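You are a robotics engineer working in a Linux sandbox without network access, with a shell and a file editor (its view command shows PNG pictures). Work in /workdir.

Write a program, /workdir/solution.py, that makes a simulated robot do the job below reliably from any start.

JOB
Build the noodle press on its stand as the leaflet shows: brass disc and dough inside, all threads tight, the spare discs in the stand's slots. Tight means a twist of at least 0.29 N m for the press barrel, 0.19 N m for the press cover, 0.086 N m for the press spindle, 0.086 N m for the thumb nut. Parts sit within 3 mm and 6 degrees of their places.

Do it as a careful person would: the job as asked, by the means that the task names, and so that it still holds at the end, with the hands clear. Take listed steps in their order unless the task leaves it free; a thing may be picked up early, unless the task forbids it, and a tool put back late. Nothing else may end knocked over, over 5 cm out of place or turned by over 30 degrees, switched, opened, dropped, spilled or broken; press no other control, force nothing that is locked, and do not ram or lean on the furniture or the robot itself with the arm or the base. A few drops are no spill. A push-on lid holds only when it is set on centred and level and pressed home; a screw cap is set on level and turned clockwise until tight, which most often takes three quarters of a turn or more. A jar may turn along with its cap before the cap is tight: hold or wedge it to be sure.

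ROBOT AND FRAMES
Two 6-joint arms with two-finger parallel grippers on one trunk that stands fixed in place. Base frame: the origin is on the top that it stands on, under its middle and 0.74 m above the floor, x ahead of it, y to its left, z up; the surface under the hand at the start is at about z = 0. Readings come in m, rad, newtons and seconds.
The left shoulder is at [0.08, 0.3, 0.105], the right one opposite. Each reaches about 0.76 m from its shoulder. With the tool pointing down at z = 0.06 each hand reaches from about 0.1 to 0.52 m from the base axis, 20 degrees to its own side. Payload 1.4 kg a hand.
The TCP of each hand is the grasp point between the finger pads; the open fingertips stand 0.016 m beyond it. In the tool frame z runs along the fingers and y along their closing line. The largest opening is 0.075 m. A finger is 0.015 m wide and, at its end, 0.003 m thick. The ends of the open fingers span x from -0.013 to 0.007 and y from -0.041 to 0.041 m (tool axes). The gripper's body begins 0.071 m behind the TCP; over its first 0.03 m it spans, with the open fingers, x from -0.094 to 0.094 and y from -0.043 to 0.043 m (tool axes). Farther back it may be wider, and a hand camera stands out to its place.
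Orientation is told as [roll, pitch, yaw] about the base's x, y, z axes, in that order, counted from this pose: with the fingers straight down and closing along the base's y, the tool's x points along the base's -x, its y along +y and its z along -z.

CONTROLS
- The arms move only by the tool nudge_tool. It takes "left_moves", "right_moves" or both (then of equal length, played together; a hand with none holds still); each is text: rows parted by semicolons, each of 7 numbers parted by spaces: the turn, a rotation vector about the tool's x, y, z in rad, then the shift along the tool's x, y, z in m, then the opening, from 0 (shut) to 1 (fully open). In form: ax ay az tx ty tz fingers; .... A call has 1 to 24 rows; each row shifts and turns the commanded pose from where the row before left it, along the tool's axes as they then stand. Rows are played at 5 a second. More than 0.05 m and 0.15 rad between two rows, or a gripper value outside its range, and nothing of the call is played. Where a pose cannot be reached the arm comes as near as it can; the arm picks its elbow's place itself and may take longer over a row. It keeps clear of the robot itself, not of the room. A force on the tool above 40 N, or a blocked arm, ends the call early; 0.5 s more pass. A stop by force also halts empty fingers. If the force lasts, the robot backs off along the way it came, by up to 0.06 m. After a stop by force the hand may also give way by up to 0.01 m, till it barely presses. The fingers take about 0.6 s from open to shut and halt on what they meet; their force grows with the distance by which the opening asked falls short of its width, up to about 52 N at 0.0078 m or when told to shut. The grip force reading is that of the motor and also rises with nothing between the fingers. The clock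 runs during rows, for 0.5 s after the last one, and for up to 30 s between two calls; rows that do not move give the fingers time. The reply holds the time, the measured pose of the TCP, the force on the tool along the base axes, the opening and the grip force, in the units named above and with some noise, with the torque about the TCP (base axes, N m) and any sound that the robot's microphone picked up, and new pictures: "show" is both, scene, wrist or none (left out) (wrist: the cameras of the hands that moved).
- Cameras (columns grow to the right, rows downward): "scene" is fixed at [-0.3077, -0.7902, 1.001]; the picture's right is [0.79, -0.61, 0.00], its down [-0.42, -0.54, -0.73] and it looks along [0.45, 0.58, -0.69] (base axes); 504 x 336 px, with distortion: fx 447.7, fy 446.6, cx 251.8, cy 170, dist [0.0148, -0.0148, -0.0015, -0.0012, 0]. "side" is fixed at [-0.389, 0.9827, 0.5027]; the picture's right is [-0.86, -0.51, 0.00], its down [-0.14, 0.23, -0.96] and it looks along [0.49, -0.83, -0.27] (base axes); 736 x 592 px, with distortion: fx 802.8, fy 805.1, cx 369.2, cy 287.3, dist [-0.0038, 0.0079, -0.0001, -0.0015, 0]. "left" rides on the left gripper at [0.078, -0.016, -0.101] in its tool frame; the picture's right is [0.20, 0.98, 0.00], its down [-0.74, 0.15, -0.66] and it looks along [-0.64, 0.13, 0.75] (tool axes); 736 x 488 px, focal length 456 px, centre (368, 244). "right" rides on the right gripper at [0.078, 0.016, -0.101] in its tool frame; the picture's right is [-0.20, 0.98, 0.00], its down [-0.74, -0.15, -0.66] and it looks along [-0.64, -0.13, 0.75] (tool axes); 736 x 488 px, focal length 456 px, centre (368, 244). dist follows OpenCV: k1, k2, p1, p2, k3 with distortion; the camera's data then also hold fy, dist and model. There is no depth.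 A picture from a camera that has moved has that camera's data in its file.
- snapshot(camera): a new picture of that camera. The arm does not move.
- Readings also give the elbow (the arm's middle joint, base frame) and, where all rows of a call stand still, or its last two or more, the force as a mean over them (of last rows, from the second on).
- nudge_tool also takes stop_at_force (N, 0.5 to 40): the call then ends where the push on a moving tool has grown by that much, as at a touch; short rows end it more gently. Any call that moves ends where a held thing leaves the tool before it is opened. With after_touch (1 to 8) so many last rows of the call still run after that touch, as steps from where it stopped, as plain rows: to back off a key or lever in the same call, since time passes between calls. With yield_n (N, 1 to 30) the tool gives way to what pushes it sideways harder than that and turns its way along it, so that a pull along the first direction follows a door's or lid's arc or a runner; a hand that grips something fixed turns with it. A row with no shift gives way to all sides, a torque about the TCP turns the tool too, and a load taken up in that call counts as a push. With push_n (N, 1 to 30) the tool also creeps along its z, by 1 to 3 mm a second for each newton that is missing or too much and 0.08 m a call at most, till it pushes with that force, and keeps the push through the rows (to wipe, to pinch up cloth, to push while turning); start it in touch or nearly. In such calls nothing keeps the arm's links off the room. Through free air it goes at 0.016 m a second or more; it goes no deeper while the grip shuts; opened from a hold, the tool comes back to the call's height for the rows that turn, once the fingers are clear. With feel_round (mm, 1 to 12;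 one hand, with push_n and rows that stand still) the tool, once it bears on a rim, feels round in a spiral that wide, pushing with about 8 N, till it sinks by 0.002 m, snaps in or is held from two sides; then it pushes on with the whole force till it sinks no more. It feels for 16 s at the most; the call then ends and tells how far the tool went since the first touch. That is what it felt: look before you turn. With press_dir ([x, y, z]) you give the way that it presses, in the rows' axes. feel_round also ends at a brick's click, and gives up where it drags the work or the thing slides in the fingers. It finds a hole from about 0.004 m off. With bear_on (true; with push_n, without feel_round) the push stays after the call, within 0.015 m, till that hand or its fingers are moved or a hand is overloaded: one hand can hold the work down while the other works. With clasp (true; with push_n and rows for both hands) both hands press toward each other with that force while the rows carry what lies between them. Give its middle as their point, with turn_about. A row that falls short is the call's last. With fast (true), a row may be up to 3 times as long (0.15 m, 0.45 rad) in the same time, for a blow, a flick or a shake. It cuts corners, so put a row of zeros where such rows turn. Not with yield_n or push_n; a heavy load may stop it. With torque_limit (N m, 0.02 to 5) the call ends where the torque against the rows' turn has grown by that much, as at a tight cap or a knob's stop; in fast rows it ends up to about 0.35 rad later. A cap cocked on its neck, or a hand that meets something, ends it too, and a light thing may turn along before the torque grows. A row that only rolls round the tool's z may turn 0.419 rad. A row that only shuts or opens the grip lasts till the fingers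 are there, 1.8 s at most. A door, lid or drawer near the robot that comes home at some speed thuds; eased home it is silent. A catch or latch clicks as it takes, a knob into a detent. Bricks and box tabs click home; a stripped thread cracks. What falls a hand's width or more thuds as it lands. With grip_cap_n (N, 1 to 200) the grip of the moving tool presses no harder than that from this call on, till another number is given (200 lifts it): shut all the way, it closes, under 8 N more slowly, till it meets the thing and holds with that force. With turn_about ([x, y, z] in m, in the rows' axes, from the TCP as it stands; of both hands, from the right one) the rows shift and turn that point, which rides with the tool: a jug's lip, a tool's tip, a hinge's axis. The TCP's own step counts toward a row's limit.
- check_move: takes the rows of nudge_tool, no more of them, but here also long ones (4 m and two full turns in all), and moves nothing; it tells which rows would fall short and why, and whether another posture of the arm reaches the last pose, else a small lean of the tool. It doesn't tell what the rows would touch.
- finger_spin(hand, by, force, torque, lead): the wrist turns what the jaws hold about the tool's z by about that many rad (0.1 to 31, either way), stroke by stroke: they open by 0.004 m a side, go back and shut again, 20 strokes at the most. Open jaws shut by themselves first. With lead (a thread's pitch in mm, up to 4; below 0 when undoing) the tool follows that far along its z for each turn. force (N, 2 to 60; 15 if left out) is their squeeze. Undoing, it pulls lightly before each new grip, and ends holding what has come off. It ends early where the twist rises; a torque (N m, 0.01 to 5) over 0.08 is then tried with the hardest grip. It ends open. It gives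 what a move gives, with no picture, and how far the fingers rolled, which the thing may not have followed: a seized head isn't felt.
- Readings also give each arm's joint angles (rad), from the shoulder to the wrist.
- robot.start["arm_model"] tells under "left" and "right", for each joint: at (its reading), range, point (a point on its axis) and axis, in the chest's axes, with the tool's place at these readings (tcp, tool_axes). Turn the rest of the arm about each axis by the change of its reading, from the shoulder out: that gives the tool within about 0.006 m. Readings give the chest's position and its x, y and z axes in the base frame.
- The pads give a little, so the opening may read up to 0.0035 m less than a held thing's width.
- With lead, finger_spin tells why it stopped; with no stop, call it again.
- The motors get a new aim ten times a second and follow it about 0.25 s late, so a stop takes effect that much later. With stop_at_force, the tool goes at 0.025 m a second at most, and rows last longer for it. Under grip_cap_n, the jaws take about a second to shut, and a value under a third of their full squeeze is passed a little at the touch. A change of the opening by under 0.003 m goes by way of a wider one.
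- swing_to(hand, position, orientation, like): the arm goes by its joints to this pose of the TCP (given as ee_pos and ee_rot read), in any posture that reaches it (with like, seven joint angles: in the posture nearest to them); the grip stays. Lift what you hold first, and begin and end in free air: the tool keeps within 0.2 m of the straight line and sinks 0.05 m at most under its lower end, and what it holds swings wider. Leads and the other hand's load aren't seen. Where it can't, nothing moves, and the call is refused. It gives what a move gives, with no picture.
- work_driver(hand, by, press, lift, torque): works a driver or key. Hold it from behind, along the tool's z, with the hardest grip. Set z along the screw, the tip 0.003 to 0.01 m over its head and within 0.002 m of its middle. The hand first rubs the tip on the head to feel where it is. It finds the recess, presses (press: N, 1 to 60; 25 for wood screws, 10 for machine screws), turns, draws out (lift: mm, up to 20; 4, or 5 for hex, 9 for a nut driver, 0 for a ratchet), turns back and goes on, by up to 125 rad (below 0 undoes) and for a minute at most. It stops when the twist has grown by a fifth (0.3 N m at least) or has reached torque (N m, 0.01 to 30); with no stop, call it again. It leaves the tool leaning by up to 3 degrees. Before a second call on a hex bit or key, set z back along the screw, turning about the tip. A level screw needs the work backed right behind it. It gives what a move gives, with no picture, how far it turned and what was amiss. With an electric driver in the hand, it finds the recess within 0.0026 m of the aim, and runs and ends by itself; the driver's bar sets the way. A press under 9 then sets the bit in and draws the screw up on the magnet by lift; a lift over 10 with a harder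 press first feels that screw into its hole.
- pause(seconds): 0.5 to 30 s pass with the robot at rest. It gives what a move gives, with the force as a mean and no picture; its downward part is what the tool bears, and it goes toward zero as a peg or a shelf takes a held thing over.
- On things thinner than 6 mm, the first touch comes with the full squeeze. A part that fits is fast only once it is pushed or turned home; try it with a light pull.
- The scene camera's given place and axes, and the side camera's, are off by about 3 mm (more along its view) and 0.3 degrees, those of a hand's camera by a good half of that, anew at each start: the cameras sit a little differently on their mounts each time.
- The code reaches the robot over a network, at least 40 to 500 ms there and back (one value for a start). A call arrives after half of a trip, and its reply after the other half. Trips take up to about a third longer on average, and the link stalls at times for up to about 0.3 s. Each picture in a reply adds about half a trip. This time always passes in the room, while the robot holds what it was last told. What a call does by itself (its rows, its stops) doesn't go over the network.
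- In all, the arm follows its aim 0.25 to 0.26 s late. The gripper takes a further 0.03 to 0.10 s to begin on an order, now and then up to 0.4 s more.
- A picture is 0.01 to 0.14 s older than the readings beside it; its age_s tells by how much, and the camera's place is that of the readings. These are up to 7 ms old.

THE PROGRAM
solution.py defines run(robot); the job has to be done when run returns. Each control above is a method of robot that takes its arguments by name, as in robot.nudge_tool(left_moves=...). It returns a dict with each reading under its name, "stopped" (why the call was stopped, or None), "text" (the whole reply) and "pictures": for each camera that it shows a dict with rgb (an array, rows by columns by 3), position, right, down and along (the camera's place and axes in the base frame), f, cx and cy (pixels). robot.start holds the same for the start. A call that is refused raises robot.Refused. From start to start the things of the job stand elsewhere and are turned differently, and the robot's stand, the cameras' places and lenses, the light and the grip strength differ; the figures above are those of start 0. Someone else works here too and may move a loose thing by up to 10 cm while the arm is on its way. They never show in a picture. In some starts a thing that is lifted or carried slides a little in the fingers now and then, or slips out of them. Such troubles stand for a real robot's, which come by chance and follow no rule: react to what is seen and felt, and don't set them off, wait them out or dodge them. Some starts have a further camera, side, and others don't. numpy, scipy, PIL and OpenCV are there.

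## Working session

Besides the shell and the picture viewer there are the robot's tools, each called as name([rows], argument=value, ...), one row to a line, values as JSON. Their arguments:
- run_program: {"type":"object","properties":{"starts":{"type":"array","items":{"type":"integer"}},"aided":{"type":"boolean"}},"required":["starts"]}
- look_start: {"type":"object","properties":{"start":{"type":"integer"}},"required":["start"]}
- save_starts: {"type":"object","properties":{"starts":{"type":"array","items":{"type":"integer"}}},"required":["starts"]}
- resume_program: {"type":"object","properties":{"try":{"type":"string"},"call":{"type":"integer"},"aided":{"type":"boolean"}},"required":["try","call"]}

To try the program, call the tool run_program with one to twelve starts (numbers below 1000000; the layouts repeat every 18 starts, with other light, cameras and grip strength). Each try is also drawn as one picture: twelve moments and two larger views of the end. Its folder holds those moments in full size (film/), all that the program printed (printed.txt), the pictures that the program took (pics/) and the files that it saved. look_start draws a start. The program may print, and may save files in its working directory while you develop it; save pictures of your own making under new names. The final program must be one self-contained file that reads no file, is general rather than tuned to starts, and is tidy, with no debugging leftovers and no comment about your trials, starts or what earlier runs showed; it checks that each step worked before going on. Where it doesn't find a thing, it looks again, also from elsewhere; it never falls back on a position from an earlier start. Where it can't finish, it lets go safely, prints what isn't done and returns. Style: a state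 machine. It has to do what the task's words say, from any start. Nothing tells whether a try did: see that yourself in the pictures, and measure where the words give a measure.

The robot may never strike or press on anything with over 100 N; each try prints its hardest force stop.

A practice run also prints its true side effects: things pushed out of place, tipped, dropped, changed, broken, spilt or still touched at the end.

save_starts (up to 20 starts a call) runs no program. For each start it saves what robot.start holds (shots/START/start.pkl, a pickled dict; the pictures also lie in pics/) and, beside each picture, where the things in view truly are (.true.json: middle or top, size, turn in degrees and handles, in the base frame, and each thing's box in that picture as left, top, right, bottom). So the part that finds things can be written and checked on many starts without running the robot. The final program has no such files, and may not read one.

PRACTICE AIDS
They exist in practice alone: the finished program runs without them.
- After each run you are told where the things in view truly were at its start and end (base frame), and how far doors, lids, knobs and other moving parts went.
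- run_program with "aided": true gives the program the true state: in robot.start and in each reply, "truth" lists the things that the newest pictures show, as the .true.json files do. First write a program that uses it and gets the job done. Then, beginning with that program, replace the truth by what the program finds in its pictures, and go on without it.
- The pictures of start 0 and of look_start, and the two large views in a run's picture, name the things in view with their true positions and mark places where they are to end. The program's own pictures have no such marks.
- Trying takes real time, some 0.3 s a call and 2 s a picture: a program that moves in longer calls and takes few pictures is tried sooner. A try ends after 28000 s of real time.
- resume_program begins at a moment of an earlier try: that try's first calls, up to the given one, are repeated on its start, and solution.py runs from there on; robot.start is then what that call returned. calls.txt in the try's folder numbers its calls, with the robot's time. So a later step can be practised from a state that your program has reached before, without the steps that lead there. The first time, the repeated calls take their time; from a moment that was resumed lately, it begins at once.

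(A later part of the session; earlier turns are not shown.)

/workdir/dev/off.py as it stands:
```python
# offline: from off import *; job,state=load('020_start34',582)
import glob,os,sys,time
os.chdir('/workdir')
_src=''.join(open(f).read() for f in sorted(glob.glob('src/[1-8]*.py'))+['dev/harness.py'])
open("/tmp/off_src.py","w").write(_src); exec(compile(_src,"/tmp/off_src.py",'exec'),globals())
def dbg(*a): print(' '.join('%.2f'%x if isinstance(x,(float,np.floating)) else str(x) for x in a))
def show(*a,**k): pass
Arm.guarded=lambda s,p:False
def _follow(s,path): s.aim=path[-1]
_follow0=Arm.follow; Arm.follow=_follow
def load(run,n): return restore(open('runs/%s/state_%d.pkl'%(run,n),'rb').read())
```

View /workdir/runs/023_start47/film.png

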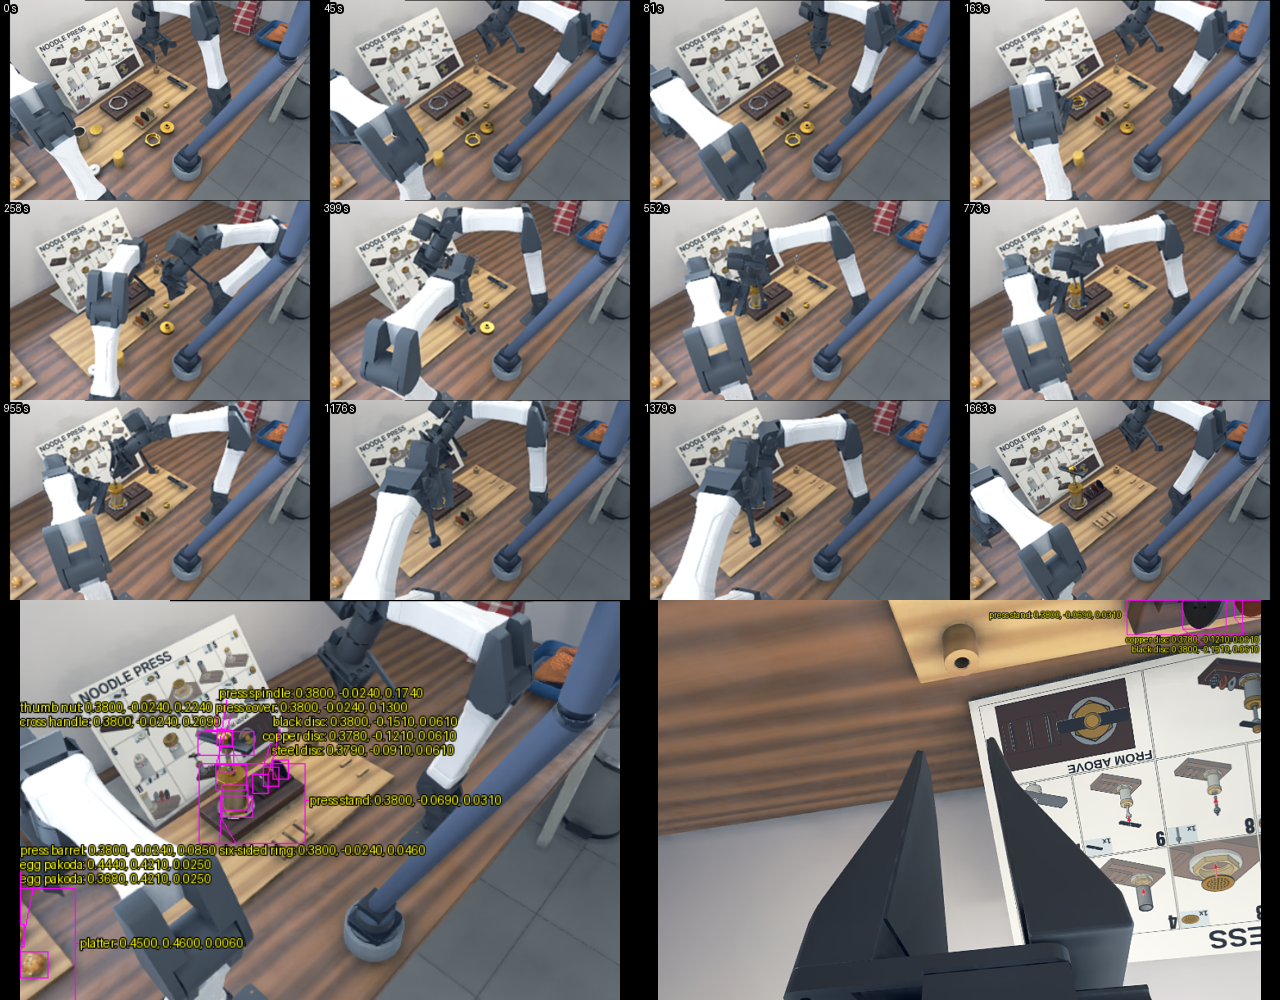

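```bash
cd /workdir; sed -n 320,400p runs/023_start35/log.txt | grep -v "cal \|aligned" | cut -c1-190; echo; sed -n 366,412p runs/023_start28/log.txt | grep -v "cal \|aligned\|creep" | cut -c1-190
```

```text
 275   360 refit dough roll 0.83 63 [ 0.43  0.6  -0.38  0.09  0.07 -0.05]
 277   362 refit dough roll 0.67 80 [-0.47 -0.67  0.45  0.12  0.6  -0.31]
 278   363   creep 0.25 [-0.56 -1.05  1.17 -0.1  -0.01 -0.2 ] [ 2.09  2.4  -0.63 -3.64  0.93 -0.27]
 279   364   creep 0.50 [-0.1  -1.2   0.74 -0.12 -0.38 -0.13] [ 2.88  3.62 -0.17 -5.01  2.19  0.02]
 280   365   creep 0.75 [-1.06  0.18 -2.95  0.14  0.43  0.02] [ 4.06  5.93 -3.59 -0.42  2.23 -0.04]
 281   366   creep 1.00 [-0.78  0.63 -0.54  0.19  0.27  0.16] [ 4.3   3.61 -4.47 -1.2   1.89 -0.29]
 282   368 width 33.10 2.20
 283   371   !! MOVED dough roll [0.521, 0.15, 0.028] [0.52, 0.149, 0.047] -146.00 0
 284   371 in hand 0.20 72 [ 0.1  -2.43  1.39  0.06  1.53 -0.03] width 25.90
 284   371 == carry dough roll real 520
 285   371 way 25.00 False 12
 286   374 == aim dough roll real 524
 287   374 in hand 0.33 75 [ 2.26 -0.41  2.97 -0.13  0.42 -0.54] width 24.50
 289   376 way 25.00 False 11
 292   379 way 25.00 False 10
 294   382 stand 0.52 1443 [ 0.1   0.01 -0.   -0.   -0.    0.03] was [40. 25.]
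 294   382   TRUTH s stand [ 380 -120   12   49] yaw -90 tilt 0
 295   382 in hand 0.53 70 [ 5.42 -0.78  1.96  0.71  3.98 -0.75] width 24.50
 295   382   sight 0.39 94 [-2.22  0.57 -3.2  -1.38 -0.07  0.43]
 295   382   sight 0.28 96 [ 7.06  1.06 -1.44 -1.47 -0.45  0.07]
 295   382   sight 0.52 70 [ 0.33 -1.23 -0.41 -0.05  0.01  0.08]
 295   382 sighted [ 2.01 -0.97 -1.38 -1.05 -0.5  -0.16] +- [0.35 0.27 0.23 0.45 0.48 0.64]
 295   382 == insert dough roll real 539
 297   386   creep 0.25 [-1.5  -0.61  0.41 -0.04  0.14 -0.28] [-0.54  0.08 -1.57 -2.43  3.63  1.07]
 298   387   creep 0.50 [-1.74 -1.19  0.09  0.02  0.07 -0.38] [ 0.22  0.46 -0.97 -3.85  5.64  1.57]
 299   388   creep 0.75 [ 0.02 -0.26  1.85 -0.05 -0.04  0.08] [ 1.93  0.32 -0.28 -4.87  6.96  2.57]
 300   389   creep 1.00 [-0.12 -0.04  0.89  0.11  0.12  0.07] [ 2.2  -0.28  4.05 -8.07  6.36  1.84]
 300   389   TRUTH gh roll [384 -74 128 188] yaw -169 tilt 5  barrel [380 -75  43 128] yaw 44 tilt 0
 305   393   lowered 21.51 [-0.58 -0.48 29.02 -0.4  -0.35  0.06]
 307   395   creep 0.25 [-1.15 -1.93  2.45 -0.22 -0.16 -0.39] [ 1.85  2.96  0.85 -2.78  2.13  2.71]
 308   396   creep 0.50 [-0.97 -0.3  -0.1   0.01  0.21  0.17] [ 3.59  3.34  4.1  -3.96  3.43  3.76]
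 309   397   creep 0.75 [-0.48  0.42 -2.74  0.21  0.2  -0.1 ] [ 4.31  2.5   5.86 -6.34  2.98  1.25]
 310   398   creep 1.00 [-0.46  1.04 -1.44  0.29  0.2  -0.08] [ 4.22  1.88  2.49 -4.81  3.74  1.96]
 310   398   TRUTH gh roll [383 -73 126 186] yaw -169 tilt 5  barrel [380 -75  43 128] yaw 44 tilt 0
 315   402   lowered 21.51 [-0.61  0.82 28.15 -0.32 -0.36 -0.09]
 317   404   creep 0.25 [-0.2  -0.29 -0.46 -0.16 -0.07 -0.11] [ 1.    3.78 -0.49 -1.71  5.1   2.45]
 318   405   creep 0.50 [-0.72 -0.28  1.15 -0.04 -0.02 -0.1 ] [ 1.01  5.83 -5.07  2.3   6.05  2.87]
 319   406   creep 0.75 [-0.6   0.36  0.41  0.13  0.2  -0.04] [ 1.65  6.37 -3.66  0.74  6.27  2.93]
 320   407   !! stopped in row 1 (left hand): the held thing left the tool; the commanded pose is now the measured one
 320   407 SETBACK stopped in row 1 (left hand): the held thing left the tool; the commanded pose is now the measured one
 320   407 == recover dough roll real 570
 322   409 == tamp dough roll real 572
 324   411 way 25.00 False 2
 356   436   lowered -0.49 [-0.68 -2.24 -3.57  0.01 -0.03 -0.01]
 359   441 == check dough roll real 596
 360   441 way 25.00 False 5
 363   443 stand 0.54 622 [ 0.41  0.26 -0.    0.   -0.    0.08] was [40. 25.]
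 363   443   TRUTH s stand [ 380 -120   12   49] yaw -90 tilt 0
 363   443 locate dough roll 0.68 4 [-0.19  0.79 -0.97] [-0.01  0.1 ] yaw 0.02 [0.68] [4]
 363   443   TRUTH gh roll [383 -75  43  99] yaw 179 tilt 0
 363   443 locate dough roll 0.20 59 [-0.14  0.85 37.9 ] [0.21 0.64] yaw -0.01 [0.2  0.15 0.15 0.12 0.12] [59, 85, 110, 128, 160]
 363   443   TRUTH gh roll [383 -75  43  99] yaw 179 tilt 0
 363   443 == choose_step dough roll real 600
 363   443 == find piston real 600
 363   443 == pick piston real 600
 363   443 grasp left grip 9 pitch 30.13 total 0.86 take 0.51 min 0.41 0.31 relays 0
 364   443 way 25.00 False 11
 367   448 way 25.00 False 10
 369   452 refit piston 0.72 189 [ 0.26 -0.08 -0.53 -0.04 -0.38  0.34]
 371   454 refit piston 0.57 188 [-0.88 -0.93 -0.43 -0.11 -0.21  0.14]
 372   455   creep 0.20 [ 0.01 -2.07 -1.81 -0.06 -0.05 -0.26] [ 2.57 -2.1   2.41 -0.83  0.7  -0.55]

 422   612 way 25.00 False 11
 424   617 refit dough roll 0.84 76 [ 0.59  0.78 -0.5  -0.98  0.37  0.34]
 426   620 refit dough roll 0.73 84 [ 0.18  0.63 -0.22 -1.14  0.7  -0.01]
 431   628 width 31.60 3.50
 432   630   !! MOVED dough roll [0.157, -0.016, 0.028] [0.157, -0.017, 0.059] 27.00 0
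 433   630 in hand 0.55 62 [-0.94 -0.18  1.16  0.92 -0.5   1.21] width 31.60
 433   630 == carry dough roll real 783
 434   630 way 25.00 False 11
 435   635 == aim dough roll real 787
 436   635 in hand 0.65 62 [-0.34  0.2   0.01  0.68  1.14  1.61] width 31.60
 438   638 way 25.00 False 12
 441   642 way 25.00 False 9
 443   646 stand 0.51 1547 [ 0.13  0.14  0.   -0.   -0.   -0.22] was [39.89 25.61]
 443   646   TRUTH s stand [ 380 -170   12   49] yaw -90 tilt 0
 444   646 in hand 0.72 63 [-0.25  0.01  0.06  0.24  0.74  0.79] width 31.60
 444   646   sight 0.42 94 [ 2.21 -9.08 -0.33  1.42 -1.87  0.27]
 444   646   sight 0.43 96 [-0.76 -1.6   0.31  0.11 -0.45 -0.56]
 444   646   sight 0.71 61 [ 0.63  0.92 -1.52 -0.13  0.18  0.14]
 444   646 sighted [-0.92 -0.71  0.45  0.66 -0.67 -0.42] +- [0.32 0.28 0.23 0.45 0.49 0.64]
 444   646 == insert dough roll real 805
 449   656   TRUTH gh roll [ 378 -125  129  187] yaw -11 tilt 2  barrel [ 380 -125   43  128] yaw 139 tilt 0
 464   673   lowered -3.51 [ 0.27  1.17 -2.33 -0.02  0.26  0.17]
 464   673   TRUTH gh roll [ 379 -124   93  151] yaw -11 tilt 2  barrel [ 380 -125   43  128] yaw 139 tilt 0
 467   682   !! MOVED six-sided ring [0.38, -0.125, 0.046] [0.371, -0.13, 0.069] 86.00 3
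 467   682   !! MOVED brass disc [0.38, -0.126, 0.042] [0.371, -0.131, 0.065] -110.00 3
 467   682   !! MOVED press barrel [0.38, -0.125, 0.086] [0.372, -0.129, 0.109] 140.00 3
 467   682 == check dough roll real 840
```

```bash
cd /workdir/dev; cat w1.py; cat > w2.py <<'E'
import pickle,numpy as np,sys
def sent(run):
    o=[];f=open('/workdir/runs/%s/sent.pkl'%run,'rb')
    while True:
        try:o.append(pickle.load(f))
        except EOFError: return o
if __name__=='__main__':
  for s in (19,28,47,31,34,18,35,21):
    S=[x for x in sent('023_start%d'%s) if x[2]=='dough roll']
    print(s,' '.join('%.1f/%.1f'%(x[8]['grip_width']*1e3,x[8]['grasp_force']) for x in S[::2]))
E
python3 w2.py
```

```text
from off import *
def sent(run):
    f=open('runs/%s/sent.pkl'%run,'rb'); o=[]
    while True:
        try: o.append(pickle.load(f))
        except EOFError: return o
if __name__=='__main__':
  D=[]
  for s in (19,31,34,28,18,26,33):
    run='021_start%d'%s; S=sent(run)
    states=sorted(int(f.split('_')[-1][:-4]) for f in glob.glob('runs/%s/state_*.pkl'%run))
    R=[]
    for n,hand,ld,st,cmds,before,after,aim,rep in S:
        if len(cmds)<4 or st in('insert','set_down') or norm(cmds[-1]-cmds[-2])>1e-9 or norm(cmds[0]-cmds[-1])<1e-9: continue
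        d=(cmds[-1]-aim)/FRICTION_LAG
        g=np.zeros(6)
        if ld:
            if st=='pick': continue
            job,_=load(run,max(k for k in states if k<=n)); arm=[a for a in job.arms if a.hand==hand][0]
            tool=chain(hand,aim)[0]; com=apply(tool@arm.held,KINDS[ld].middle)
            g=jacobian(hand,aim).T@np.r_[Z,np.cross(com-tool[:3,3],Z)]/STIFFNESS
        R.append((s,hand,ld,st,d,cmds[-1]-after,g,aim))
    D+=R
    for hand in SIDE:
        r=[x for x in R if x[1]==hand and not x[2]]
        o=[]
        for j in range(6):
            q=[x for x in r if abs(x[4][j])>0.99]
            A=np.array([[x[4][j],1] for x in q]); b=np.array([x[5][j] for x in q]); c=np.linalg.lstsq(A,b,rcond=None)[0]
            o.append('%5.1f %5.1f (%3.1f)'%(c[0]*1e3,c[1]*1e3,(A@c-b).std()*1e3))
        print(s,hand[0],len(r),' | '.join(o))
  for name in KINDS:
    r=[x for x in D if x[2]==name]
    if not r: continue
    J=[jacobian(x[1],x[7])[:3] for x in r]
    a=np.array([j@x[6] for j,x in zip(J,r)]); b=np.array([j@(x[5]-x[4]*FRICTION_LAG) for j,x in zip(J,r)])
    w=(a*b).sum()/(a*a).sum(); A=np.array([x[6] for x in r]); B=np.array([x[5]-x[4]*FRICTION_LAG for x in r])
    print(name,len(r),'w %.2f'%w,'res',np.sqrt(((b-w*a)**2).mean(0))/MM,'per joint',(A*B).sum(0)/((A*A).sum(0)+1e-12))
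19 31.4/4.2 31.4/3.9 31.4/4.1 31.4/4.2 31.4/4.1 31.4/3.3 31.4/3.5 31.4/3.8 31.4/4.2 31.4/3.9 31.4/4.4 31.4/3.5
28 31.6/4.7 31.6/4.1 31.6/4.3 31.6/3.7 31.6/4.3 31.6/3.7 31.6/4.2 31.6/4.6 31.6/4.2 31.6/3.8 31.6/4.1 31.6/4.5
47 31.8/3.7 31.8/3.9 31.8/4.1 31.8/3.6 31.8/3.8 31.8/3.4 31.8/3.5 31.8/3.6 31.8/4.1 31.8/3.6 31.8/3.3 31.8/3.5
31 29.5/7.2 29.5/7.4 29.5/8.1 29.5/7.7 29.5/7.8 29.5/8.0 29.5/8.0 29.5/7.1 29.5/7.8 29.5/8.3 29.5/7.9 29.5/7.5
34 31.8/3.4 31.8/4.2 31.8/4.0 31.8/5.0 31.8/3.9 31.8/4.4 31.8/3.8 31.8/4.0 31.8/4.3 31.8/3.9 31.8/3.6
18 31.3/4.0 31.3/3.8 31.3/4.1 31.3/4.0 31.3/4.6 31.3/4.1 31.3/4.2 31.3/4.2 31.3/4.2 31.3/3.8 31.3/3.4
35 25.9/16.0 24.5/6.0 24.5/6.7 24.5/6.9 24.5/7.0 24.5/6.4 24.5/7.2 24.5/6.9 24.5/7.2 24.5/7.3 24.5/6.9 24.5/6.7 24.5/7.0 24.7/7.0
21 31.6/4.6 31.6/4.0 31.6/4.1 31.6/4.3 31.6/4.5 31.6/4.1 31.6/4.8 31.6/4.2 31.3/4.3 31.6/4.9 31.6/4.2 31.6/4.5
```

```bash
cd /workdir; grep -n -i "dough\|soft" src_old3/*.py | cut -c1-170; grep -n "def shut" -A12 src_old3/50_arm.py; for d in runs/02[0-3]_*; do echo -n "$(basename $d) "; awk '/== pick dough/{f=1} /== find piston/{f=0} f&&/width/{printf "%s %s|", $(NF-1),$NF}' $d/log.txt; echo; done | grep "|" | cut -c1-150; sed -n 280,286p runs/023_start35/calls.txt | cut -c1-200
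```

```text
src_old3/25_parts.py:5:RING, BRASS, BARREL, DOUGH = "six-sided ring", "brass disc", "press barrel", "dough roll"
src_old3/25_parts.py:67:    A soft part is only pinched to a given width, at which it has another shape.
src_old3/25_parts.py:98:    DOUGH: Kind(Shape(Prism(circle(38), 0, 56, bevel=6)),
src_old3/25_parts.py:115:LOOSE = (BARREL, RING, COVER, DOUGH, PISTON, NUT)
src_old3/50_arm.py:2:# One arm: moving it exactly in spite of its soft joints, and looking through its camera
src_old3/60_find.py:22:             DOUGH: tipped([0], 1) + tipped([90], 12)[:6],
src_old3/68_plan.py:39:    Step(DOUGH, BARREL, 0, 85, let_go=52),
src_old3/70_job.py:81:        if not -(14 if name == DOUGH else 4.5) * MM < arm.width - self.grip.width < 4.5 * MM:
src_old3/70_job.py:235:        if step.name in (DOUGH, PISTON):
020_start19 33.00 0.00|width 33.00|width 33.00|width 33.00|width 33.00|width 33.00|width 33.00|
020_start31 32.50 0.50|width 32.50|width 32.50|width 32.50|width 32.50|width 32.40|
020_start34 33.30 2.50|width 33.30|width 33.30|width 33.30|width 33.30|width 33.30|width 33.30|
021_start18 31.90 3.30|width 31.90|width 31.90|width 31.90|54.50 37.50|width 53.90|width 53.90|width 53.90|1.70 9.70|width 1.70|width 1.70|width 1.70|
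021_start19 30.00 6.00|width 30.00|width 30.00|width 30.00|45.50 42.00|width 45.50|width 45.50|width 45.50|1.70 16.20|width 1.70|width 1.70|width 1.70
021_start26 32.00 3.20|width 32.00|width 32.00|width 32.00|45.20 44.40|width 45.20|width 45.20|width 45.20|1.70 18.90|width 1.70|width 1.70|width 1.70
021_start28 34.80 1.60|width 34.80|width 34.80|width 34.80|45.60 49.70|width 45.60|width 45.60|width 45.60|1.60 17.70|width 1.60|width 1.60|width 1.60
021_start31 31.60 3.70|width 31.60|width 31.60|width 31.60|54.90 32.60|width 54.90|width 54.90|width 54.90|1.60 13.70|width 1.60|width 1.60|width 1.60
021_start33 31.80 3.20|width 32.00|width 32.00|width 32.00|54.60 40.80|width 54.60|width 54.60|width 54.60|1.60 12.90|width 1.60|width 1.60|width 1.60
021_start34 30.00 6.80|width 30.00|width 30.00|width 30.00|
023_start18 31.30 4.20|width 31.30|width 31.30|width 31.30|
023_start19 31.40 4.20|width 31.40|width 31.40|width 31.40|
023_start21 31.30 4.40|width 31.60|width 31.60|width 31.60|
023_start28 31.60 3.50|width 31.60|width 31.60|width 31.60|
023_start31 29.50 7.60|width 29.50|width 29.50|width 29.50|
023_start34 31.80 4.00|width 31.80|width 31.80|width 31.80|
023_start35 33.10 2.20|width 25.90|width 24.50|width 24.50|
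023_start47 31.80 3.90|width 31.80|width 31.80|width 31.80|
280 364.7 s nudge_tool
281 365.7 s nudge_tool
282 368.2 s nudge_tool
283 370.6 s nudge_tool
284 370.6 s snapshot
285 371.0 s check_move
286 374.2 s nudge_tool
```

```bash
cd /workdir; grep -n "pinch" src_old3/*.py | cut -c1-170; sed -n 74,84p src_old3/70_job.py; grep -n "def fingers\|def squeeze\|def grasp" -A10 src_old3/50_arm.py; cd dev; cat > w3.py <<'E'
from w2 import *
import glob,os
for r in sorted(glob.glob('/workdir/runs/02[13]_start*')):
    S=sent(os.path.basename(r)); i=[k for k,x in enumerate(S) if x[2]=='dough roll']
    if i: print(r[-12:],' '.join('%.1f/%.1f'%(x[8]['grip_width']*1e3,x[8]['grasp_force']) for x in S[i[0]-4:i[0]+2]))
E
python3 w3.py; for s in 19 28 47 31 34 18 35 21; do n=$(awk '/== pick dough/{f=1} f&&/width/{print $1; exit}' ../runs/023_start$s/log.txt); sed -n "$((n-1)),${n}p" ../runs/023_start$s/calls.txt | tr '\n' ' '; echo; done
```

```text
src_old3/25_parts.py:67:    A soft part is only pinched to a given width, at which it has another shape.
src_old3/25_parts.py:70:    def __init__(self, shape, grips, squeeze, turns=24, reversible=False, pinch=0.0, pinched=None):
src_old3/25_parts.py:72:        self.pinch, self.pinched = pinch, pinched or shape
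src_old3/25_parts.py:99:                side_grips(38, 36, 0, SLANTS + [68]), 4, reversible=True, pinch=33 * MM,
src_old3/25_parts.py:100:                pinched=Shape(Prism(circle(1) * [39.2, 33.5], 0, 56, bevel=6))),
src_old3/65_eyes.py:19:        return [(KINDS[arm.load].pinched, arm.tool @ arm.held) for arm in self.arms if arm.load]
src_old3/65_eyes.py:101:        fit = search([view], KINDS[arm.load].pinched, guess, slide, apply(arm.tool, PAD),
src_old3/65_eyes.py:104:        show("held", [view], [(KINDS[arm.load].pinched, fit.place)])
src_old3/65_eyes.py:119:        fit = Fit(views, step.kind.pinched, arm.tool @ arm.held, spread(1.5, 1.5), (8, 5, 3, 2),
src_old3/65_eyes.py:122:        show("sight", views, [(step.kind.pinched, fit.place), (shape, place)])
src_old3/70_job.py:79:        arm.set_fingers(kind.pinch, rows=4)
        dbg("at grip", twist_between(goal, arm.tool) / U)
        if norm((goal - arm.tool)[:3, 3]) > 1.5 * MM:
            goal = shifted(goal, 0.7 * (arm.aimed - arm.tool)[:3, 3])
            arm.move(shifted(goal, 8 * MM * Z), goal, step_mm=5)
            dbg("at grip", twist_between(room.places[name] @ tool, arm.tool) / U)
        arm.set_fingers(kind.pinch, rows=4)
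        dbg("width", arm.width / MM, arm.reply[arm.hand + "_grasp_force"])
        if not -(14 if name == DOUGH else 4.5) * MM < arm.width - self.grip.width < 4.5 * MM:
            room.lose(name, room.middle(name))
            raise Setback("the fingers missed the %s" % name)
        helds = inv(arm.tool) @ room.places.pop(name) @ kind.symmetries
/021_start18 53.9/0.1 53.9/0.0 53.9/0.1 31.9/3.3 31.9/3.6 31.9/3.4
/021_start19 54.5/0.1 54.5/0.0 54.5/0.1 30.0/6.0 30.0/6.1 30.0/5.7
/021_start26 54.1/0.0 54.1/0.0 54.1/0.1 32.0/3.2 32.0/3.4 32.0/3.6
/021_start28 53.6/0.0 53.6/0.0 53.6/0.1 34.8/1.6 34.8/1.3 34.8/0.9
/021_start31 53.7/0.0 53.7/0.1 53.7/0.0 31.6/3.7 31.6/3.4 31.6/3.2
/021_start33 54.0/0.1 54.0/0.1 54.0/0.0 31.8/3.2 32.0/3.3 32.0/3.4
/021_start34 53.7/0.0 53.7/0.1 53.7/0.1 30.0/6.8 30.0/6.1 30.0/6.6
/023_start18 53.1/0.0 53.1/0.1 53.1/0.1 31.3/4.2 31.3/4.0 31.3/3.9
/023_start19 53.1/0.0 53.1/0.2 53.1/0.0 31.4/4.2 31.4/4.2 31.4/3.9
/023_start21 53.2/0.1 53.2/0.0 53.2/0.1 31.3/4.4 31.6/4.6 31.6/4.4
/023_start28 53.6/0.1 53.6/0.1 53.6/0.0 31.6/3.5 31.6/4.7 31.6/3.8
/023_start31 54.6/0.0 54.6/0.0 54.6/0.1 29.5/7.6 29.5/7.2 29.5/7.5
/023_start34 53.7/0.1 53.7/0.0 53.7/0.0 31.8/4.0 31.8/3.4 31.8/4.5
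/023_start35 54.4/0.0 54.4/0.1 54.4/0.0 33.1/2.2 25.9/16.0 24.5/6.9
/023_start47 53.9/0.1 53.9/0.0 53.9/0.0 31.8/3.9 31.8/3.7 31.8/3.3
292 473.0 s nudge_tool 293 475.9 s nudge_tool 
430 625.3 s nudge_tool 431 628.2 s nudge_tool 
287 379.1 s nudge_tool 288 381.7 s nudge_tool 
297 493.1 s nudge_tool 298 496.6 s nudge_tool 
283 457.6 s nudge_tool 284 460.4 s nudge_tool 
290 374.5 s nudge_tool 291 377.1 s nudge_tool 
281 365.7 s nudge_tool 282 368.2 s nudge_tool 
287 490.4 s nudge_tool 288 493.3 s nudge_tool 
```

```bash
cd /workdir; for v in src_old src_old2 src_old3; do echo $v; grep -h -n "def set_fingers" -A8 $v/*.py; grep -h "pinch=\|grip_cap" $v/*.py | cut -c1-150; done; ls runs/021_start19 | grep -v "^d\|^state\|^k_"; ls -la --time-style=full-iso src_old*/70_job.py runs/02[01]_start19/log.txt | cut -c30-120; grep -n "pinch\|def set_fingers" runs/021_start19/*.py runs/020_start19/*.py | cut -c1-200
```

```text
src_old
144:    def set_fingers(self, opening, cap=None, rows=2):
145-        self.grip_cap = cap or self.grip_cap
146-        self.send([joints(self.hand, self.command)[0] - self.droop] * rows, [opening] * rows)
147-
148-    def find_mount(self, pictures):
149-        """Finds where the camera sits from how the open fingers show in its pictures."""
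150-        views = [View(picture) for picture in pictures]
151-        for view in views:
152-            view.camera = self.stated_mount
        self.opening, self.grip_cap = FULL_OPENING, 200
            self.reply = self.robot.nudge_tool(grip_cap_n=self.grip_cap, **moves)
        self.grip_cap = cap or self.grip_cap
src_old2
142:    def set_fingers(self, opening, cap=None, rows=2):
143-        self.grip_cap = cap or self.grip_cap
144-        self.send([joints(self.hand, self.command)] * rows, [opening] * rows)
145-
146-    def find_mount(self, pictures):
147-        """Finds where the camera sits from how the open fingers show in its pictures."""
148-        views = [View(picture) for picture in pictures]
149-        for view in views:
150-            view.camera = self.stated_mount
        self.opening, self.grip_cap = FULL_OPENING, 200
            self.reply = self.robot.nudge_tool(grip_cap_n=self.grip_cap, fast=fast, **stops, **moves)
        self.grip_cap = cap or self.grip_cap
        arm.grip_cap = KINDS[name].squeeze
src_old3
165:    def set_fingers(self, opening, cap=None, rows=2):
166-        self.grip_cap = cap or self.grip_cap
167-        self.send([joints(self.hand, self.command)] * rows, [opening] * rows)
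168-
169-    def find_mount(self, pictures):
170-        """Finds where the camera sits from how the open fingers show in its pictures."""
171-        views = [View(picture) for picture in pictures]
172-        for view in views:
173-            view.camera = self.stated_mount
    def __init__(self, shape, grips, squeeze, turns=24, reversible=False, pinch=0.0, pinched=None):
                side_grips(38, 36, 0, SLANTS + [68]), 4, reversible=True, pinch=33 * MM,
        self.opening, self.grip_cap = FULL_OPENING, 200
            self.reply = self.robot.nudge_tool(grip_cap_n=self.grip_cap, fast=fast, **stops, **moves)
        self.grip_cap = cap or self.grip_cap
        arm.opening, arm.grip_cap = self.grip.opening, kind.squeeze
        arm.opening, arm.grip_cap = opening, step.thread.squeeze
calls.txt
film
film.png
log.txt
pics
printed.txt
sent.pkl
solution.py
6 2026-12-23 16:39:39.698010983 +0000 runs/020_start19/log.txt
4 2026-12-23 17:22:11.414306082 +0000 runs/021_start19/log.txt
9 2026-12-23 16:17:42.674178885 +0000 src_old2/70_job.py
0 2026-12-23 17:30:55.667177576 +0000 src_old3/70_job.py
runs/021_start19/solution.py:314:    A soft part is only pinched to a given width, at which it has another shape.
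runs/021_start19/solution.py:317:    def __init__(self, shape, grips, squeeze, turns=24, reversible=False, pinch=0.0, pinched=None):
runs/021_start19/solution.py:319:        self.pinch, self.pinched = pinch, pinched or shape
runs/021_start19/solution.py:346:                side_grips(38, 36, 0, SLANTS + [68]), 4, reversible=True, pinch=33 * MM,
runs/021_start19/solution.py:347:                pinched=Shape(Prism(circle(1) * [39.2, 33.5], 0, 56, bevel=6))),
runs/021_start19/solution.py:968:    def set_fingers(self, opening, cap=None, rows=2):
runs/021_start19/solution.py:1243:        return [(KINDS[arm.load].pinched, arm.tool @ arm.held) for arm in self.arms if arm.load]
runs/021_start19/solution.py:1325:        fit = search([view], KINDS[arm.load].pinched, guess, slide, apply(arm.tool, PAD),
runs/021_start19/solution.py:1328:        show("held", [view], [(KINDS[arm.load].pinched, fit.place)])
runs/021_start19/solution.py:1343:        fit = Fit(views, step.kind.pinched, arm.tool @ arm.held, spread(1.5, 1.5), (8, 5, 3, 2),
runs/021_start19/solution.py:1346:        show("sight", views, [(step.kind.pinched, fit.place), (shape, place)])
runs/021_start19/solution.py:1616:        arm.set_fingers(kind.pinch, rows=4)
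runs/021_start19/solution.py:1932:        cap,pinch,other=CFG[layout()]; dbg('layout',layout(),CFG[layout()])
runs/021_start19/solution.py:1933:        KINDS[DOUGH].squeeze=cap; KINDS[DOUGH].pinch=pinch
runs/020_start19/solution.py:314:    A soft part is only pinched to a given width, at which it has another shape.
runs/020_start19/solution.py:317:    def __init__(self, shape, grips, squeeze, turns=24, reversible=False, pinch=0.0, pinched=None):
runs/020_start19/solution.py:319:        self.pinch, self.pinched = pinch, pinched or shape
runs/020_start19/solution.py:346:                side_grips(38, 36, 0, SLANTS + [68]), 4, reversible=True, pinch=33 * MM,
runs/020_start19/solution.py:347:                pinched=Shape(Prism(circle(1) * [39.2, 33.5], 0, 56, bevel=6))),
runs/020_start19/solution.py:968:    def set_fingers(self, opening, cap=None, rows=2):
runs/020_start19/solution.py:1243:        return [(KINDS[arm.load].pinched, arm.tool @ arm.held) for arm in self.arms if arm.load]
runs/020_start19/solution.py:1325:        fit = search([view], KINDS[arm.load].pinched, guess, slide, apply(arm.tool, PAD),
runs/020_start19/solution.py:1328:        show("held", [view], [(KINDS[arm.load].pinched, fit.place)])
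runs/020_start19/solution.py:1343:        fit = Fit(views, step.kind.pinched, arm.tool @ arm.held, spread(1.5, 1.5), (8, 5, 3, 2),
runs/020_start19/solution.py:1346:        show("sight", views, [(step.kind.pinched, fit.place), (shape, place)])
runs/020_start19/solution.py:1614:        arm.set_fingers(kind.pinch, rows=4)
runs/020_start19/solution.py:1616:        if abs(arm.width - (kind.pinch or self.grip.width)) > 4.5 * MM:
runs/020_start19/solution.py:1790:            if arm.load and arm.width < (self.step.kind.pinch or self.grip.width) - 5 * MM:
```

```bash
cd /workdir; grep -n "CFG=" -B1 -A14 runs/021_start19/solution.py | cut -c1-220; for d in runs/02[01]_*; do echo "$(basename $d) "; awk '/== pick dough/{f=1} /== choose_step dough|== find/{f=0} f&&/TRUTH.*roll|left the tool|MOVED dough/{print}' $d/log.txt | cut -c1-130 | head -4; done
```

```text
1928-Step.base=vbase
1929:CFG={1:(4,0,BARREL),11:(3,0,RING),13:(4,0,COVER),16:(5.5,0,PISTON),10:(2,0,BARREL),9:(4,0,NUT),3:(3,0,RING),17:(5,0,NUT),0:(4,0,COVER),8:(3,0,BARREL),2:(4,0,RING),15:(3,0,COVER)}
1930-def setup(job,state):
1931-    if state.__name__=='wake':
1932-        cap,pinch,other=CFG[layout()]; dbg('layout',layout(),CFG[layout()])
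1933-        KINDS[DOUGH].squeeze=cap; KINDS[DOUGH].pinch=pinch
1934-        STEPS[:]=[ALL[DOUGH],ALL[other]]+[ALL[n] for n in SPARES]
1935-HOOKS.append(setup)
1936-_aim=Job.aim
1937-def aim(self):
1938-    if self.step.name in SPARES: return _aim(self)
1939-    arm=self.arm; home=arm.aimed
1940-    for d in (-Z,X*-1,Y):
1941-        arm.move(shifted(home,0.02*d),step_mm=5); dbg('out',d,(arm.aim-arm.angles)*1e3,(arm.aimed-arm.tool)[:3,3]/MM)
1942-        arm.move(home,step_mm=5); dbg('back',d,(arm.aim-arm.angles)*1e3,(arm.aimed-arm.tool)[:3,3]/MM,'w',arm.width/MM,arm.reply[arm.hand+'_grasp_force'])
1943-    if self.step.name!=DOUGH:
020_start19 
 306   526   !! stopped in row 4 (left hand): the held thing left the tool; the commanded pose is now the measured one
 306   526 SETBACK stopped in row 4 (left hand): the held thing left the tool; the commanded pose is now the measured one
 315   540   !! stopped in row 4 (left hand): the held thing left the tool; the commanded pose is now the measured one
 315   540 SETBACK stopped in row 4 (left hand): the held thing left the tool; the commanded pose is now the measured one
020_start31 
 257   446   !! stopped in row 4 (left hand): the held thing left the tool; the commanded pose is now the measured one
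 257   446 SETBACK stopped in row 4 (left hand): the held thing left the tool; the commanded pose is now the measured one
 268   467   !! stopped in row 4 (right hand): the held thing left the tool; the commanded pose is now the measured one
 268   467 SETBACK stopped in row 4 (right hand): the held thing left the tool; the commanded pose is now the measured one
020_start34 
 256   428   !! MOVED dough roll [0.448, 0.038, 0.04] [0.447, 0.038, 0.068] 120.00 1
 276   456   TRUTH gh roll [381 -75 118 176] yaw 118 tilt 3
 278   463   TRUTH gh roll [381 -75  93 150] yaw 118 tilt 3
 285   470   TRUTH gh roll [382 -76  43  99] yaw 119 tilt 0 s stand [ 382 -123   12   49] yaw -91 tilt 0
020_start47 
021_start18 
  93   197   !! MOVED dough roll [0.165, -0.029, 0.04] [0.166, -0.028, 0.072] 10.00 0
 103   212   TRUTH gh roll [329 -77 147 204] yaw -10 tilt 1
 112   226   TRUTH gh roll [ 323 -286   12   68] yaw -53 tilt 0
021_start19 
  95   159   !! MOVED dough roll [0.422, 0.394, 0.028] [0.42, 0.393, 0.058] -57.00 1
 105   179   TRUTH gh roll [378  76 144 202] yaw -108 tilt 3
 114   199   TRUTH gh roll [404 294  12  68] yaw -78 tilt 0
021_start20 
021_start21 
021_start26 
  93   197   !! MOVED dough roll [0.302, 0.204, 0.028] [0.301, 0.202, 0.054] 4.00 1
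 103   214   TRUTH gh roll [ 376 -127  144  202] yaw -30 tilt 3
 112   228   TRUTH gh roll [ 331 -344   12   68] yaw -70 tilt 0
021_start27 
021_start28 
  93   238   !! MOVED dough roll [0.157, -0.016, 0.028] [0.157, -0.017, 0.059] 26.00 0
 103   257   TRUTH gh roll [ 383 -124  143  201] yaw -20 tilt 3
 112   276   TRUTH gh roll [128 -45   0  56] yaw 22 tilt 0
021_start31 
  93   238   !! MOVED dough roll [0.232, -0.03, 0.04] [0.231, -0.031, 0.074] 37.00 0
 103   256   TRUTH gh roll [377 -77 145 203] yaw -3 tilt 3
 112   274   TRUTH gh roll [133 -56   0  56] yaw 45 tilt 0
021_start33 
  95   162   !! MOVED dough roll [0.167, -0.058, 0.019] [0.167, -0.058, 0.051] -91.00 90
 105   209   TRUTH gh roll [ 381 -124  149  205] yaw 3 tilt 1
 114   227   TRUTH gh roll [367  92  12  68] yaw 33 tilt 0
021_start34 
  93   156   !! MOVED dough roll [0.45, 0.036, 0.04] [0.448, 0.035, 0.067] 120.00 1
 103   175   TRUTH gh roll [378 -78 147 203] yaw 113 tilt 1
 112   193   TRUTH gh roll [145  25   0  56] yaw 160 tilt 0
021_start35 
021_start47 
```

```bash
cd /workdir; for s in 19 47 31 18 35 21; do echo "--- $s"; awk '/== find cross/{f=1} /== find thumb/{f=0} f' runs/023_start$s/log.txt | grep -v "cal \|aligned\|creep\|way \|== \|stand\|MOVED\|refit" | cut -c1-175 | head -34; done | sed 's/TRUTH//; s/  */ /g' | awk '!/lowered/||1' | cut -c1-160 | head -130
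```

```text
--- 19
 731 1205 square -6.53 0.28 [24 20 17 14 13 12 12 12 12 11 10 10 11 10 10 9 8 10 11 11 12 12 11 16 20 21 24 26 28 27]
 731 1205 spindle [381 75 122 225] yaw -97 tilt 0
 731 1205 grasp right grip 6 pitch 8.00 total 6.82 take 0.31 min 0.31 0.80 relays 25
 744 1233 width 19.50 26.50
 746 1235 in hand 0.58 136 [-2.02 -1.25 -0.3 1.93 0.25 -0.46] width 19.50
 746 1235 delivery inf relayed 6.37
 749 1241 in hand 0.53 137 [-0.17 -0.16 0.36 -1.2 -0.55 0.04] width 19.50
 758 1252 lowered -6.51 [-1.28 -0.52 1.05 -0.1 0.26 0.19]
 762 1258 grasp left grip 11 pitch 45.09 total 2.10 take 1.29 min 1.09 0.80 relays 0
 775 1279 width 19.50 25.80
 777 1281 in hand 0.60 130 [ 0.68 1.09 -0.97 -0.8 -0.02 0.7 ] width 19.50
 780 1287 in hand 0.58 126 [ 0.13 -0.18 -0.15 -0.8 0.04 0.88] width 19.10
 788 1298 in hand 0.57 126 [ 0.02 -0.01 -0.06 -0.05 0.03 0.06] width 19.10
 788 1298 sight 0.52 218 [ 0.2 -0.28 0.52 1.01 0.22 0.5 ]
 788 1298 sight 0.41 221 [-0.56 -1.94 0.64 -0.02 0.17 0.73]
 788 1298 sight 0.57 126 [-2.49 0.6 1.04 -0.03 -0.11 0.01]
 788 1298 sighted [-0.46 0.16 0.5 0.49 0.03 0.32] +- [0.37 0.3 0.21 0.41 0.31 0.4 ]
 793 1306 handle [382 74 224 234] yaw 173 tilt 0 spindle [381 75 122 225] yaw -97 tilt 0
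 800 1314 lowered 3.50 [ 0.69 -0.98 9.62 -0.61 -0.74 0.25]
 805 1321 handle [382 75 225 236] yaw 173 tilt 0 spindle [381 75 122 225] yaw -97 tilt 0
 812 1329 lowered 3.50 [ 0.29 0.52 9.89 -0.38 -0.61 -0.02]
 817 1335 handle [383 74 226 236] yaw 174 tilt 0 spindle [381 75 122 225] yaw -97 tilt 0
 824 1343 lowered 3.50 [ 0.9 0. 10.26 -0.73 -0.54 -0.14]
 829 1350 handle [383 75 223 234] yaw 172 tilt 0 spindle [381 75 122 225] yaw -97 tilt 0
 836 1357 lowered 3.50 [ 0.39 -0.31 9.45 -0.71 -0.71 0.2 ]
 841 1364 handle [382 75 226 237] yaw 174 tilt 0 spindle [381 75 122 225] yaw -97 tilt 0
 849 1372 lowered 1.00 [ 0.51 0.25 8.5 -0.5 -0.96 -0.13]
 854 1379 handle [383 73 225 236] yaw 171 tilt 0 spindle [381 75 122 225] yaw -97 tilt 0
 857 1382 lowered 13.50 [ 0.24 -0.03 20.76 -0.71 -0.79 -0.04]
 862 1389 handle [382 76 224 235] yaw 175 tilt 1 spindle [381 75 122 225] yaw -97 tilt 0
 869 1396 lowered 3.50 [ 0.11 -0.89 9.15 -1.03 -0.6 0.16]
 874 1403 handle [381 73 224 235] yaw 171 tilt 0 spindle [381 75 122 225] yaw -97 tilt 0
 881 1410 lowered 3.50 [ 1.75 -0.39 10.21 -0.74 -0.72 -0.18]
 881 1410 SETBACK the cross handle doesn't go in
--- 47
 725 980 square 16.06 0.46 [19 22 24 33 43 43 45 40 39 39 34 26 21 17 15 12 14 15 16 15 14 14 14 13 12 14 16 16 18 20]
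 725 980 spindle [380 -25 122 225] yaw -71 tilt 0
 725 980 grasp right grip 7 pitch 15.00 total 6.69 take 0.29 min 0.23 0.78 relays 25
 738 1004 width 19.60 26.50
 740 1006 in hand 0.55 141 [ 0.86 0.57 -1.92 -2.37 -0.14 0.3 ] width 19.60
 740 1006 delivery inf relayed 6.23
 743 1012 in hand 0.50 141 [ 0.37 0.06 -0.4 0.43 0.2 -0.02] width 19.60
 751 1019 lowered -4.01 [-0.16 0.38 1.9 0.23 0.12 0.06]
 755 1024 grasp right grip 11 pitch 44.87 total 1.98 take 1.20 min 0.96 0.78 relays 0
 767 1036 width 19.60 31.70
 769 1038 in hand 0.45 135 [ 0.15 0.86 0.08 1.83 0.05 -2.58] width 19.60
 772 1042 in hand 0.48 134 [-0.88 0.12 1.16 0.97 0.47 -0.84] width 19.60
 780 1051 in hand 0.41 135 [-0.16 -0.12 0.38 0.69 0.13 -0.36] width 19.60
 780 1051 sight 0.53 222 [-1.77 -6.83 1.48 2.96 0.98 0.71]
 780 1051 sight 0.53 220 [ 1.12 -2.33 0.98 5.61 1.93 0.08]
 780 1051 sight 0.41 135 [-1.65 0.01 1.46 -0.4 0.02 -0.17]
 780 1051 sighted [-3.79 -0.5 2.13 2.94 1.14 -0.14] +- [0.37 0.3 0.21 0.4 0.32 0.43]
 785 1058 handle [380 -26 223 237] yaw 16 tilt 7 spindle [380 -25 122 225] yaw -71 tilt 0
 796 1067 lowered -6.51 [-0.1 1.35 1.38 0.54 -0.62 0.2 ]
 796 1067 handle [380 -25 204 217] yaw 16 tilt 7 spindle [380 -24 122 225] yaw -71 tilt 0
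 801 1071 locate cross handle 0.54 362 [ 0.85 -0.36 83.19] [-0.06 -0.91] yaw 16.19 [0.54] [362]
 801 1071 handle [380 -25 204 214] yaw 16 tilt 0
 801 1071 seated [ 0.85 -0.44 0.19 0.91 -0.06 -0.01]
--- 31
 867 1421 square 41.37 0.46 [13 12 12 12 14 15 15 15 17 17 21 29 40 43 45 44 45 37 35 30 22 18 15 12 11 10 10 10 10 12]
 867 1421 spindle [382 -76 122 225] yaw -49 tilt 0
 867 1421 grasp right grip 6 pitch 8.00 total 6.63 take 0.27 min 0.27 0.66 relays 25
 880 1451 width 19.60 25.60
 882 1453 in hand 0.49 137 [ 1.95 0.16 -2.63 -0.85 -0.04 -0.27] width 19.60
 882 1453 delivery inf relayed 6.66
 885 1459 in hand 0.48 139 [ 0.05 -0.07 0.09 -0.45 -0.13 0.07] width 19.60
 893 1470 lowered -4.00 [-0.6 0.03 3.32 0.08 0.1 0.08]
 897 1475 grasp left grip 11 pitch 43.90 total 3.46 take 2.79 min 2.72 0.66 relays 0
 910 1497 width 19.30 26.00
 912 1499 in hand 0.68 130 [ 1.17 -1.21 -0.62 0.17 0.07 0.1 ] width 19.30
 915 1504 in hand 0.60 130 [-0.31 0.12 0.52 -0.01 -0.07 -0.22] width 19.30
 923 1515 in hand 0.59 130 [ 0.29 -0.06 -0.44 0. 0.08 0.07] width 19.30
 923 1515 sight 0.54 219 [-3.56 2.33 0.37 -0.31 0.4 -0.15]
 923 1515 sight 0.50 209 [-0.86 -3.94 0.64 0.2 0.05 0.09]
 923 1515 sight 0.59 130 [-1.16 -0.21 1.13 0. 0.02 0. ]
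 923 1515 sighted [-0.12 -0.36 0.07 -0.18 0.12 -0.44] +- [0.35 0.27 0.21 0.35 0.37 0.43]
 928 1524 handle [381 -79 224 236] yaw 132 tilt 1 spindle [382 -76 122 225] yaw -49 tilt 0
 936 1532 lowered 1.01 [ 0.46 0.25 8.39 -0.79 -0.71 0.24]
 941 1539 handle [380 -78 224 236] yaw 132 tilt 1 spindle [382 -76 122 225] yaw -49 tilt 0
 944 1542 lowered 13.51 [ 1.1 -1.04 19.88 -0.8 -0.69 -0.09]
 949 1549 handle [381 -79 225 236] yaw 133 tilt 1 spindle [382 -76 122 225] yaw -49 tilt 0
 952 1552 lowered 13.51 [ 0.96 -0.6 19.73 -0.8 -0.91 0.06]
 957 1559 handle [382 -77 224 236] yaw 131 tilt 1 spindle [382 -76 122 225] yaw -49 tilt 0
 965 1567 lowered 1.00 [-0.16 -0.01 8.28 -0.65 -0.66 0.01]
 970 1574 handle [380 -79 224 236] yaw 133 tilt 1 spindle [382 -76 122 225] yaw -48 tilt 0
 973 1578 lowered 13.51 [ 1.67 -1.51 19.6 -0.55 -0.74 0.1 ]
 978 1584 handle [382 -80 224 236] yaw 130 tilt 1 spindle [382 -76 122 225] yaw -48 tilt 0
 981 1588 lowered 13.51 [ 1.29 -1.58 19.46 -0.52 -0.44 -0.02]
 986 1594 handle [380 -77 224 235] yaw 133 tilt 1 spindle [382 -76 122 225] yaw -48 tilt 0
 994 1603 lowered 1.00 [ 1.09 -1.2 8.51 -1.13 -0.73 -0.05]
 999 1610 handle [380 -81 225 236] yaw 130 tilt 1 spindle [382 -76 122 225] yaw -48 tilt 0
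1002 1613 lowered 13.51 [ 0.45 -2.15 19.82 -1.05 -0.53 -0.26]
1002 1613 SETBACK the cross handle doesn't go in
--- 18
 743 991 square 15.76 0.48 [18 21 27 40 48 47 46 44 42 40 32 26 19 13 13 13 14 15 13 11 11 10 9 8 9 9 12 13 16 18]
 743 991 spindle [330 -75 122 225] yaw -70 tilt 0
 743 991 grasp right grip 5 pitch 0.00 total 5.29 take 0.34 min 0.34 0.75 relays 25
 756 1016 width 19.40 30.60
 758 1017 in hand 0.66 128 [ 0.75 1.47 -1.3 2.25 0.25 -0.37] width 19.40
 758 1017 delivery inf relayed 4.92
 762 1025 in hand 0.62 125 [ 0.18 0.03 -0.21 0.67 0.07 0.02] width 19.40
 771 1033 lowered -6.50 [-0.28 0.7 -0.56 0. 0.11 -0.06]
 775 1038 grasp right grip 9 pitch 23.18 total 2.16 take 1.15 min 0.75 0.75 relays 0
 787 1055 width 19.40 30.50
 789 1057 in hand 0.50 132 [ 1.86 -0.4 -1.89 -0.36 -0.3 0.42] width 19.40
 793 1064 in hand 0.61 131 [ 0.58 0.22 -0.81 0.19 0.48 -0.13] width 19.40
 801 1073 in hand 0.59 131 [-0.15 0. 0.18 0.03 -0.16 -0.14] width 19.40
 801 1073 sight 0.44 210 [-0. 0.57 0.24 0.6 0.64 0.16]
 801 1073 sight 0.52 219 [-2.44 1.41 1.03 0.34 0.5 0.32]
 801 1073 sight 0.59 131 [-1.37 -0.1 1.07 0.11 0.03 0.01]
 801 1073 sighted [-0.3 0.23 0.38 0.29 0.35 0.21] +- [0.32 0.3 0.23 0.42 0.33 0.42]
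 806 1079 handle [331 -75 226 237] yaw -165 tilt 0 spindle [330 -75 122 225] yaw -70 tilt 0
 814 1085 lowered 1.01 [-0.03 0.06 8.07 0.62 -0.98 0.05]
 819 1091 handle [332 -74 224 235] yaw -165 tilt 0 spindle [330 -75 122 225] yaw -70 tilt 0
 830 1099 lowered -6.49 [-0.64 0.5 -0.67 0.88 -0.76 -0.02]
 830 1099 handle [330 -74 203 215] yaw -165 tilt 1 spindle [330 -75 121 224] yaw -70 tilt 0
 835 1102 locate cross handle 0.50 377 [-0.15 0.01 83.24] [-0.32 1.32] yaw 15.13 [0.5] [377]
 835 1102 handle [330 -75 204 214] yaw -165 tilt 0
 835 1102 seated [-0.18 0.13 0.24 -1.32 -0.32 -0.25]
--- 35
 778 1021 square -38.69 0.24 [ 9 10 10 10 11 12 13 13 14 13 14 17 19 18 19 22 22 23 22 22 20 18 17 14 10 8 9 10 9 9]
 778 1021 spindle [380 -75 122 225] yaw -49 tilt 0
 778 1021 grasp right grip 7 pitch 14.99 total 6.69 take 0.34 min 0.27 0.69 relays 25
 791 1046 width 19.60 27.60
 793 1047 in hand 0.50 132 [ 1.1 0.11 -1.57 2.25 0.8 -0.5 ] width 19.60
 793 1047 delivery inf relayed 6.52
 796 1053 in hand 0.52 128 [ 0.87 0.07 -0.92 -1.99 -0.69 0.34] width 19.60
 804 1061 lowered -4.00 [-1.3 -0.31 3. 0.06 -0.02 0.08]
 808 1065 SETBACK no hand can take the cross handle
```

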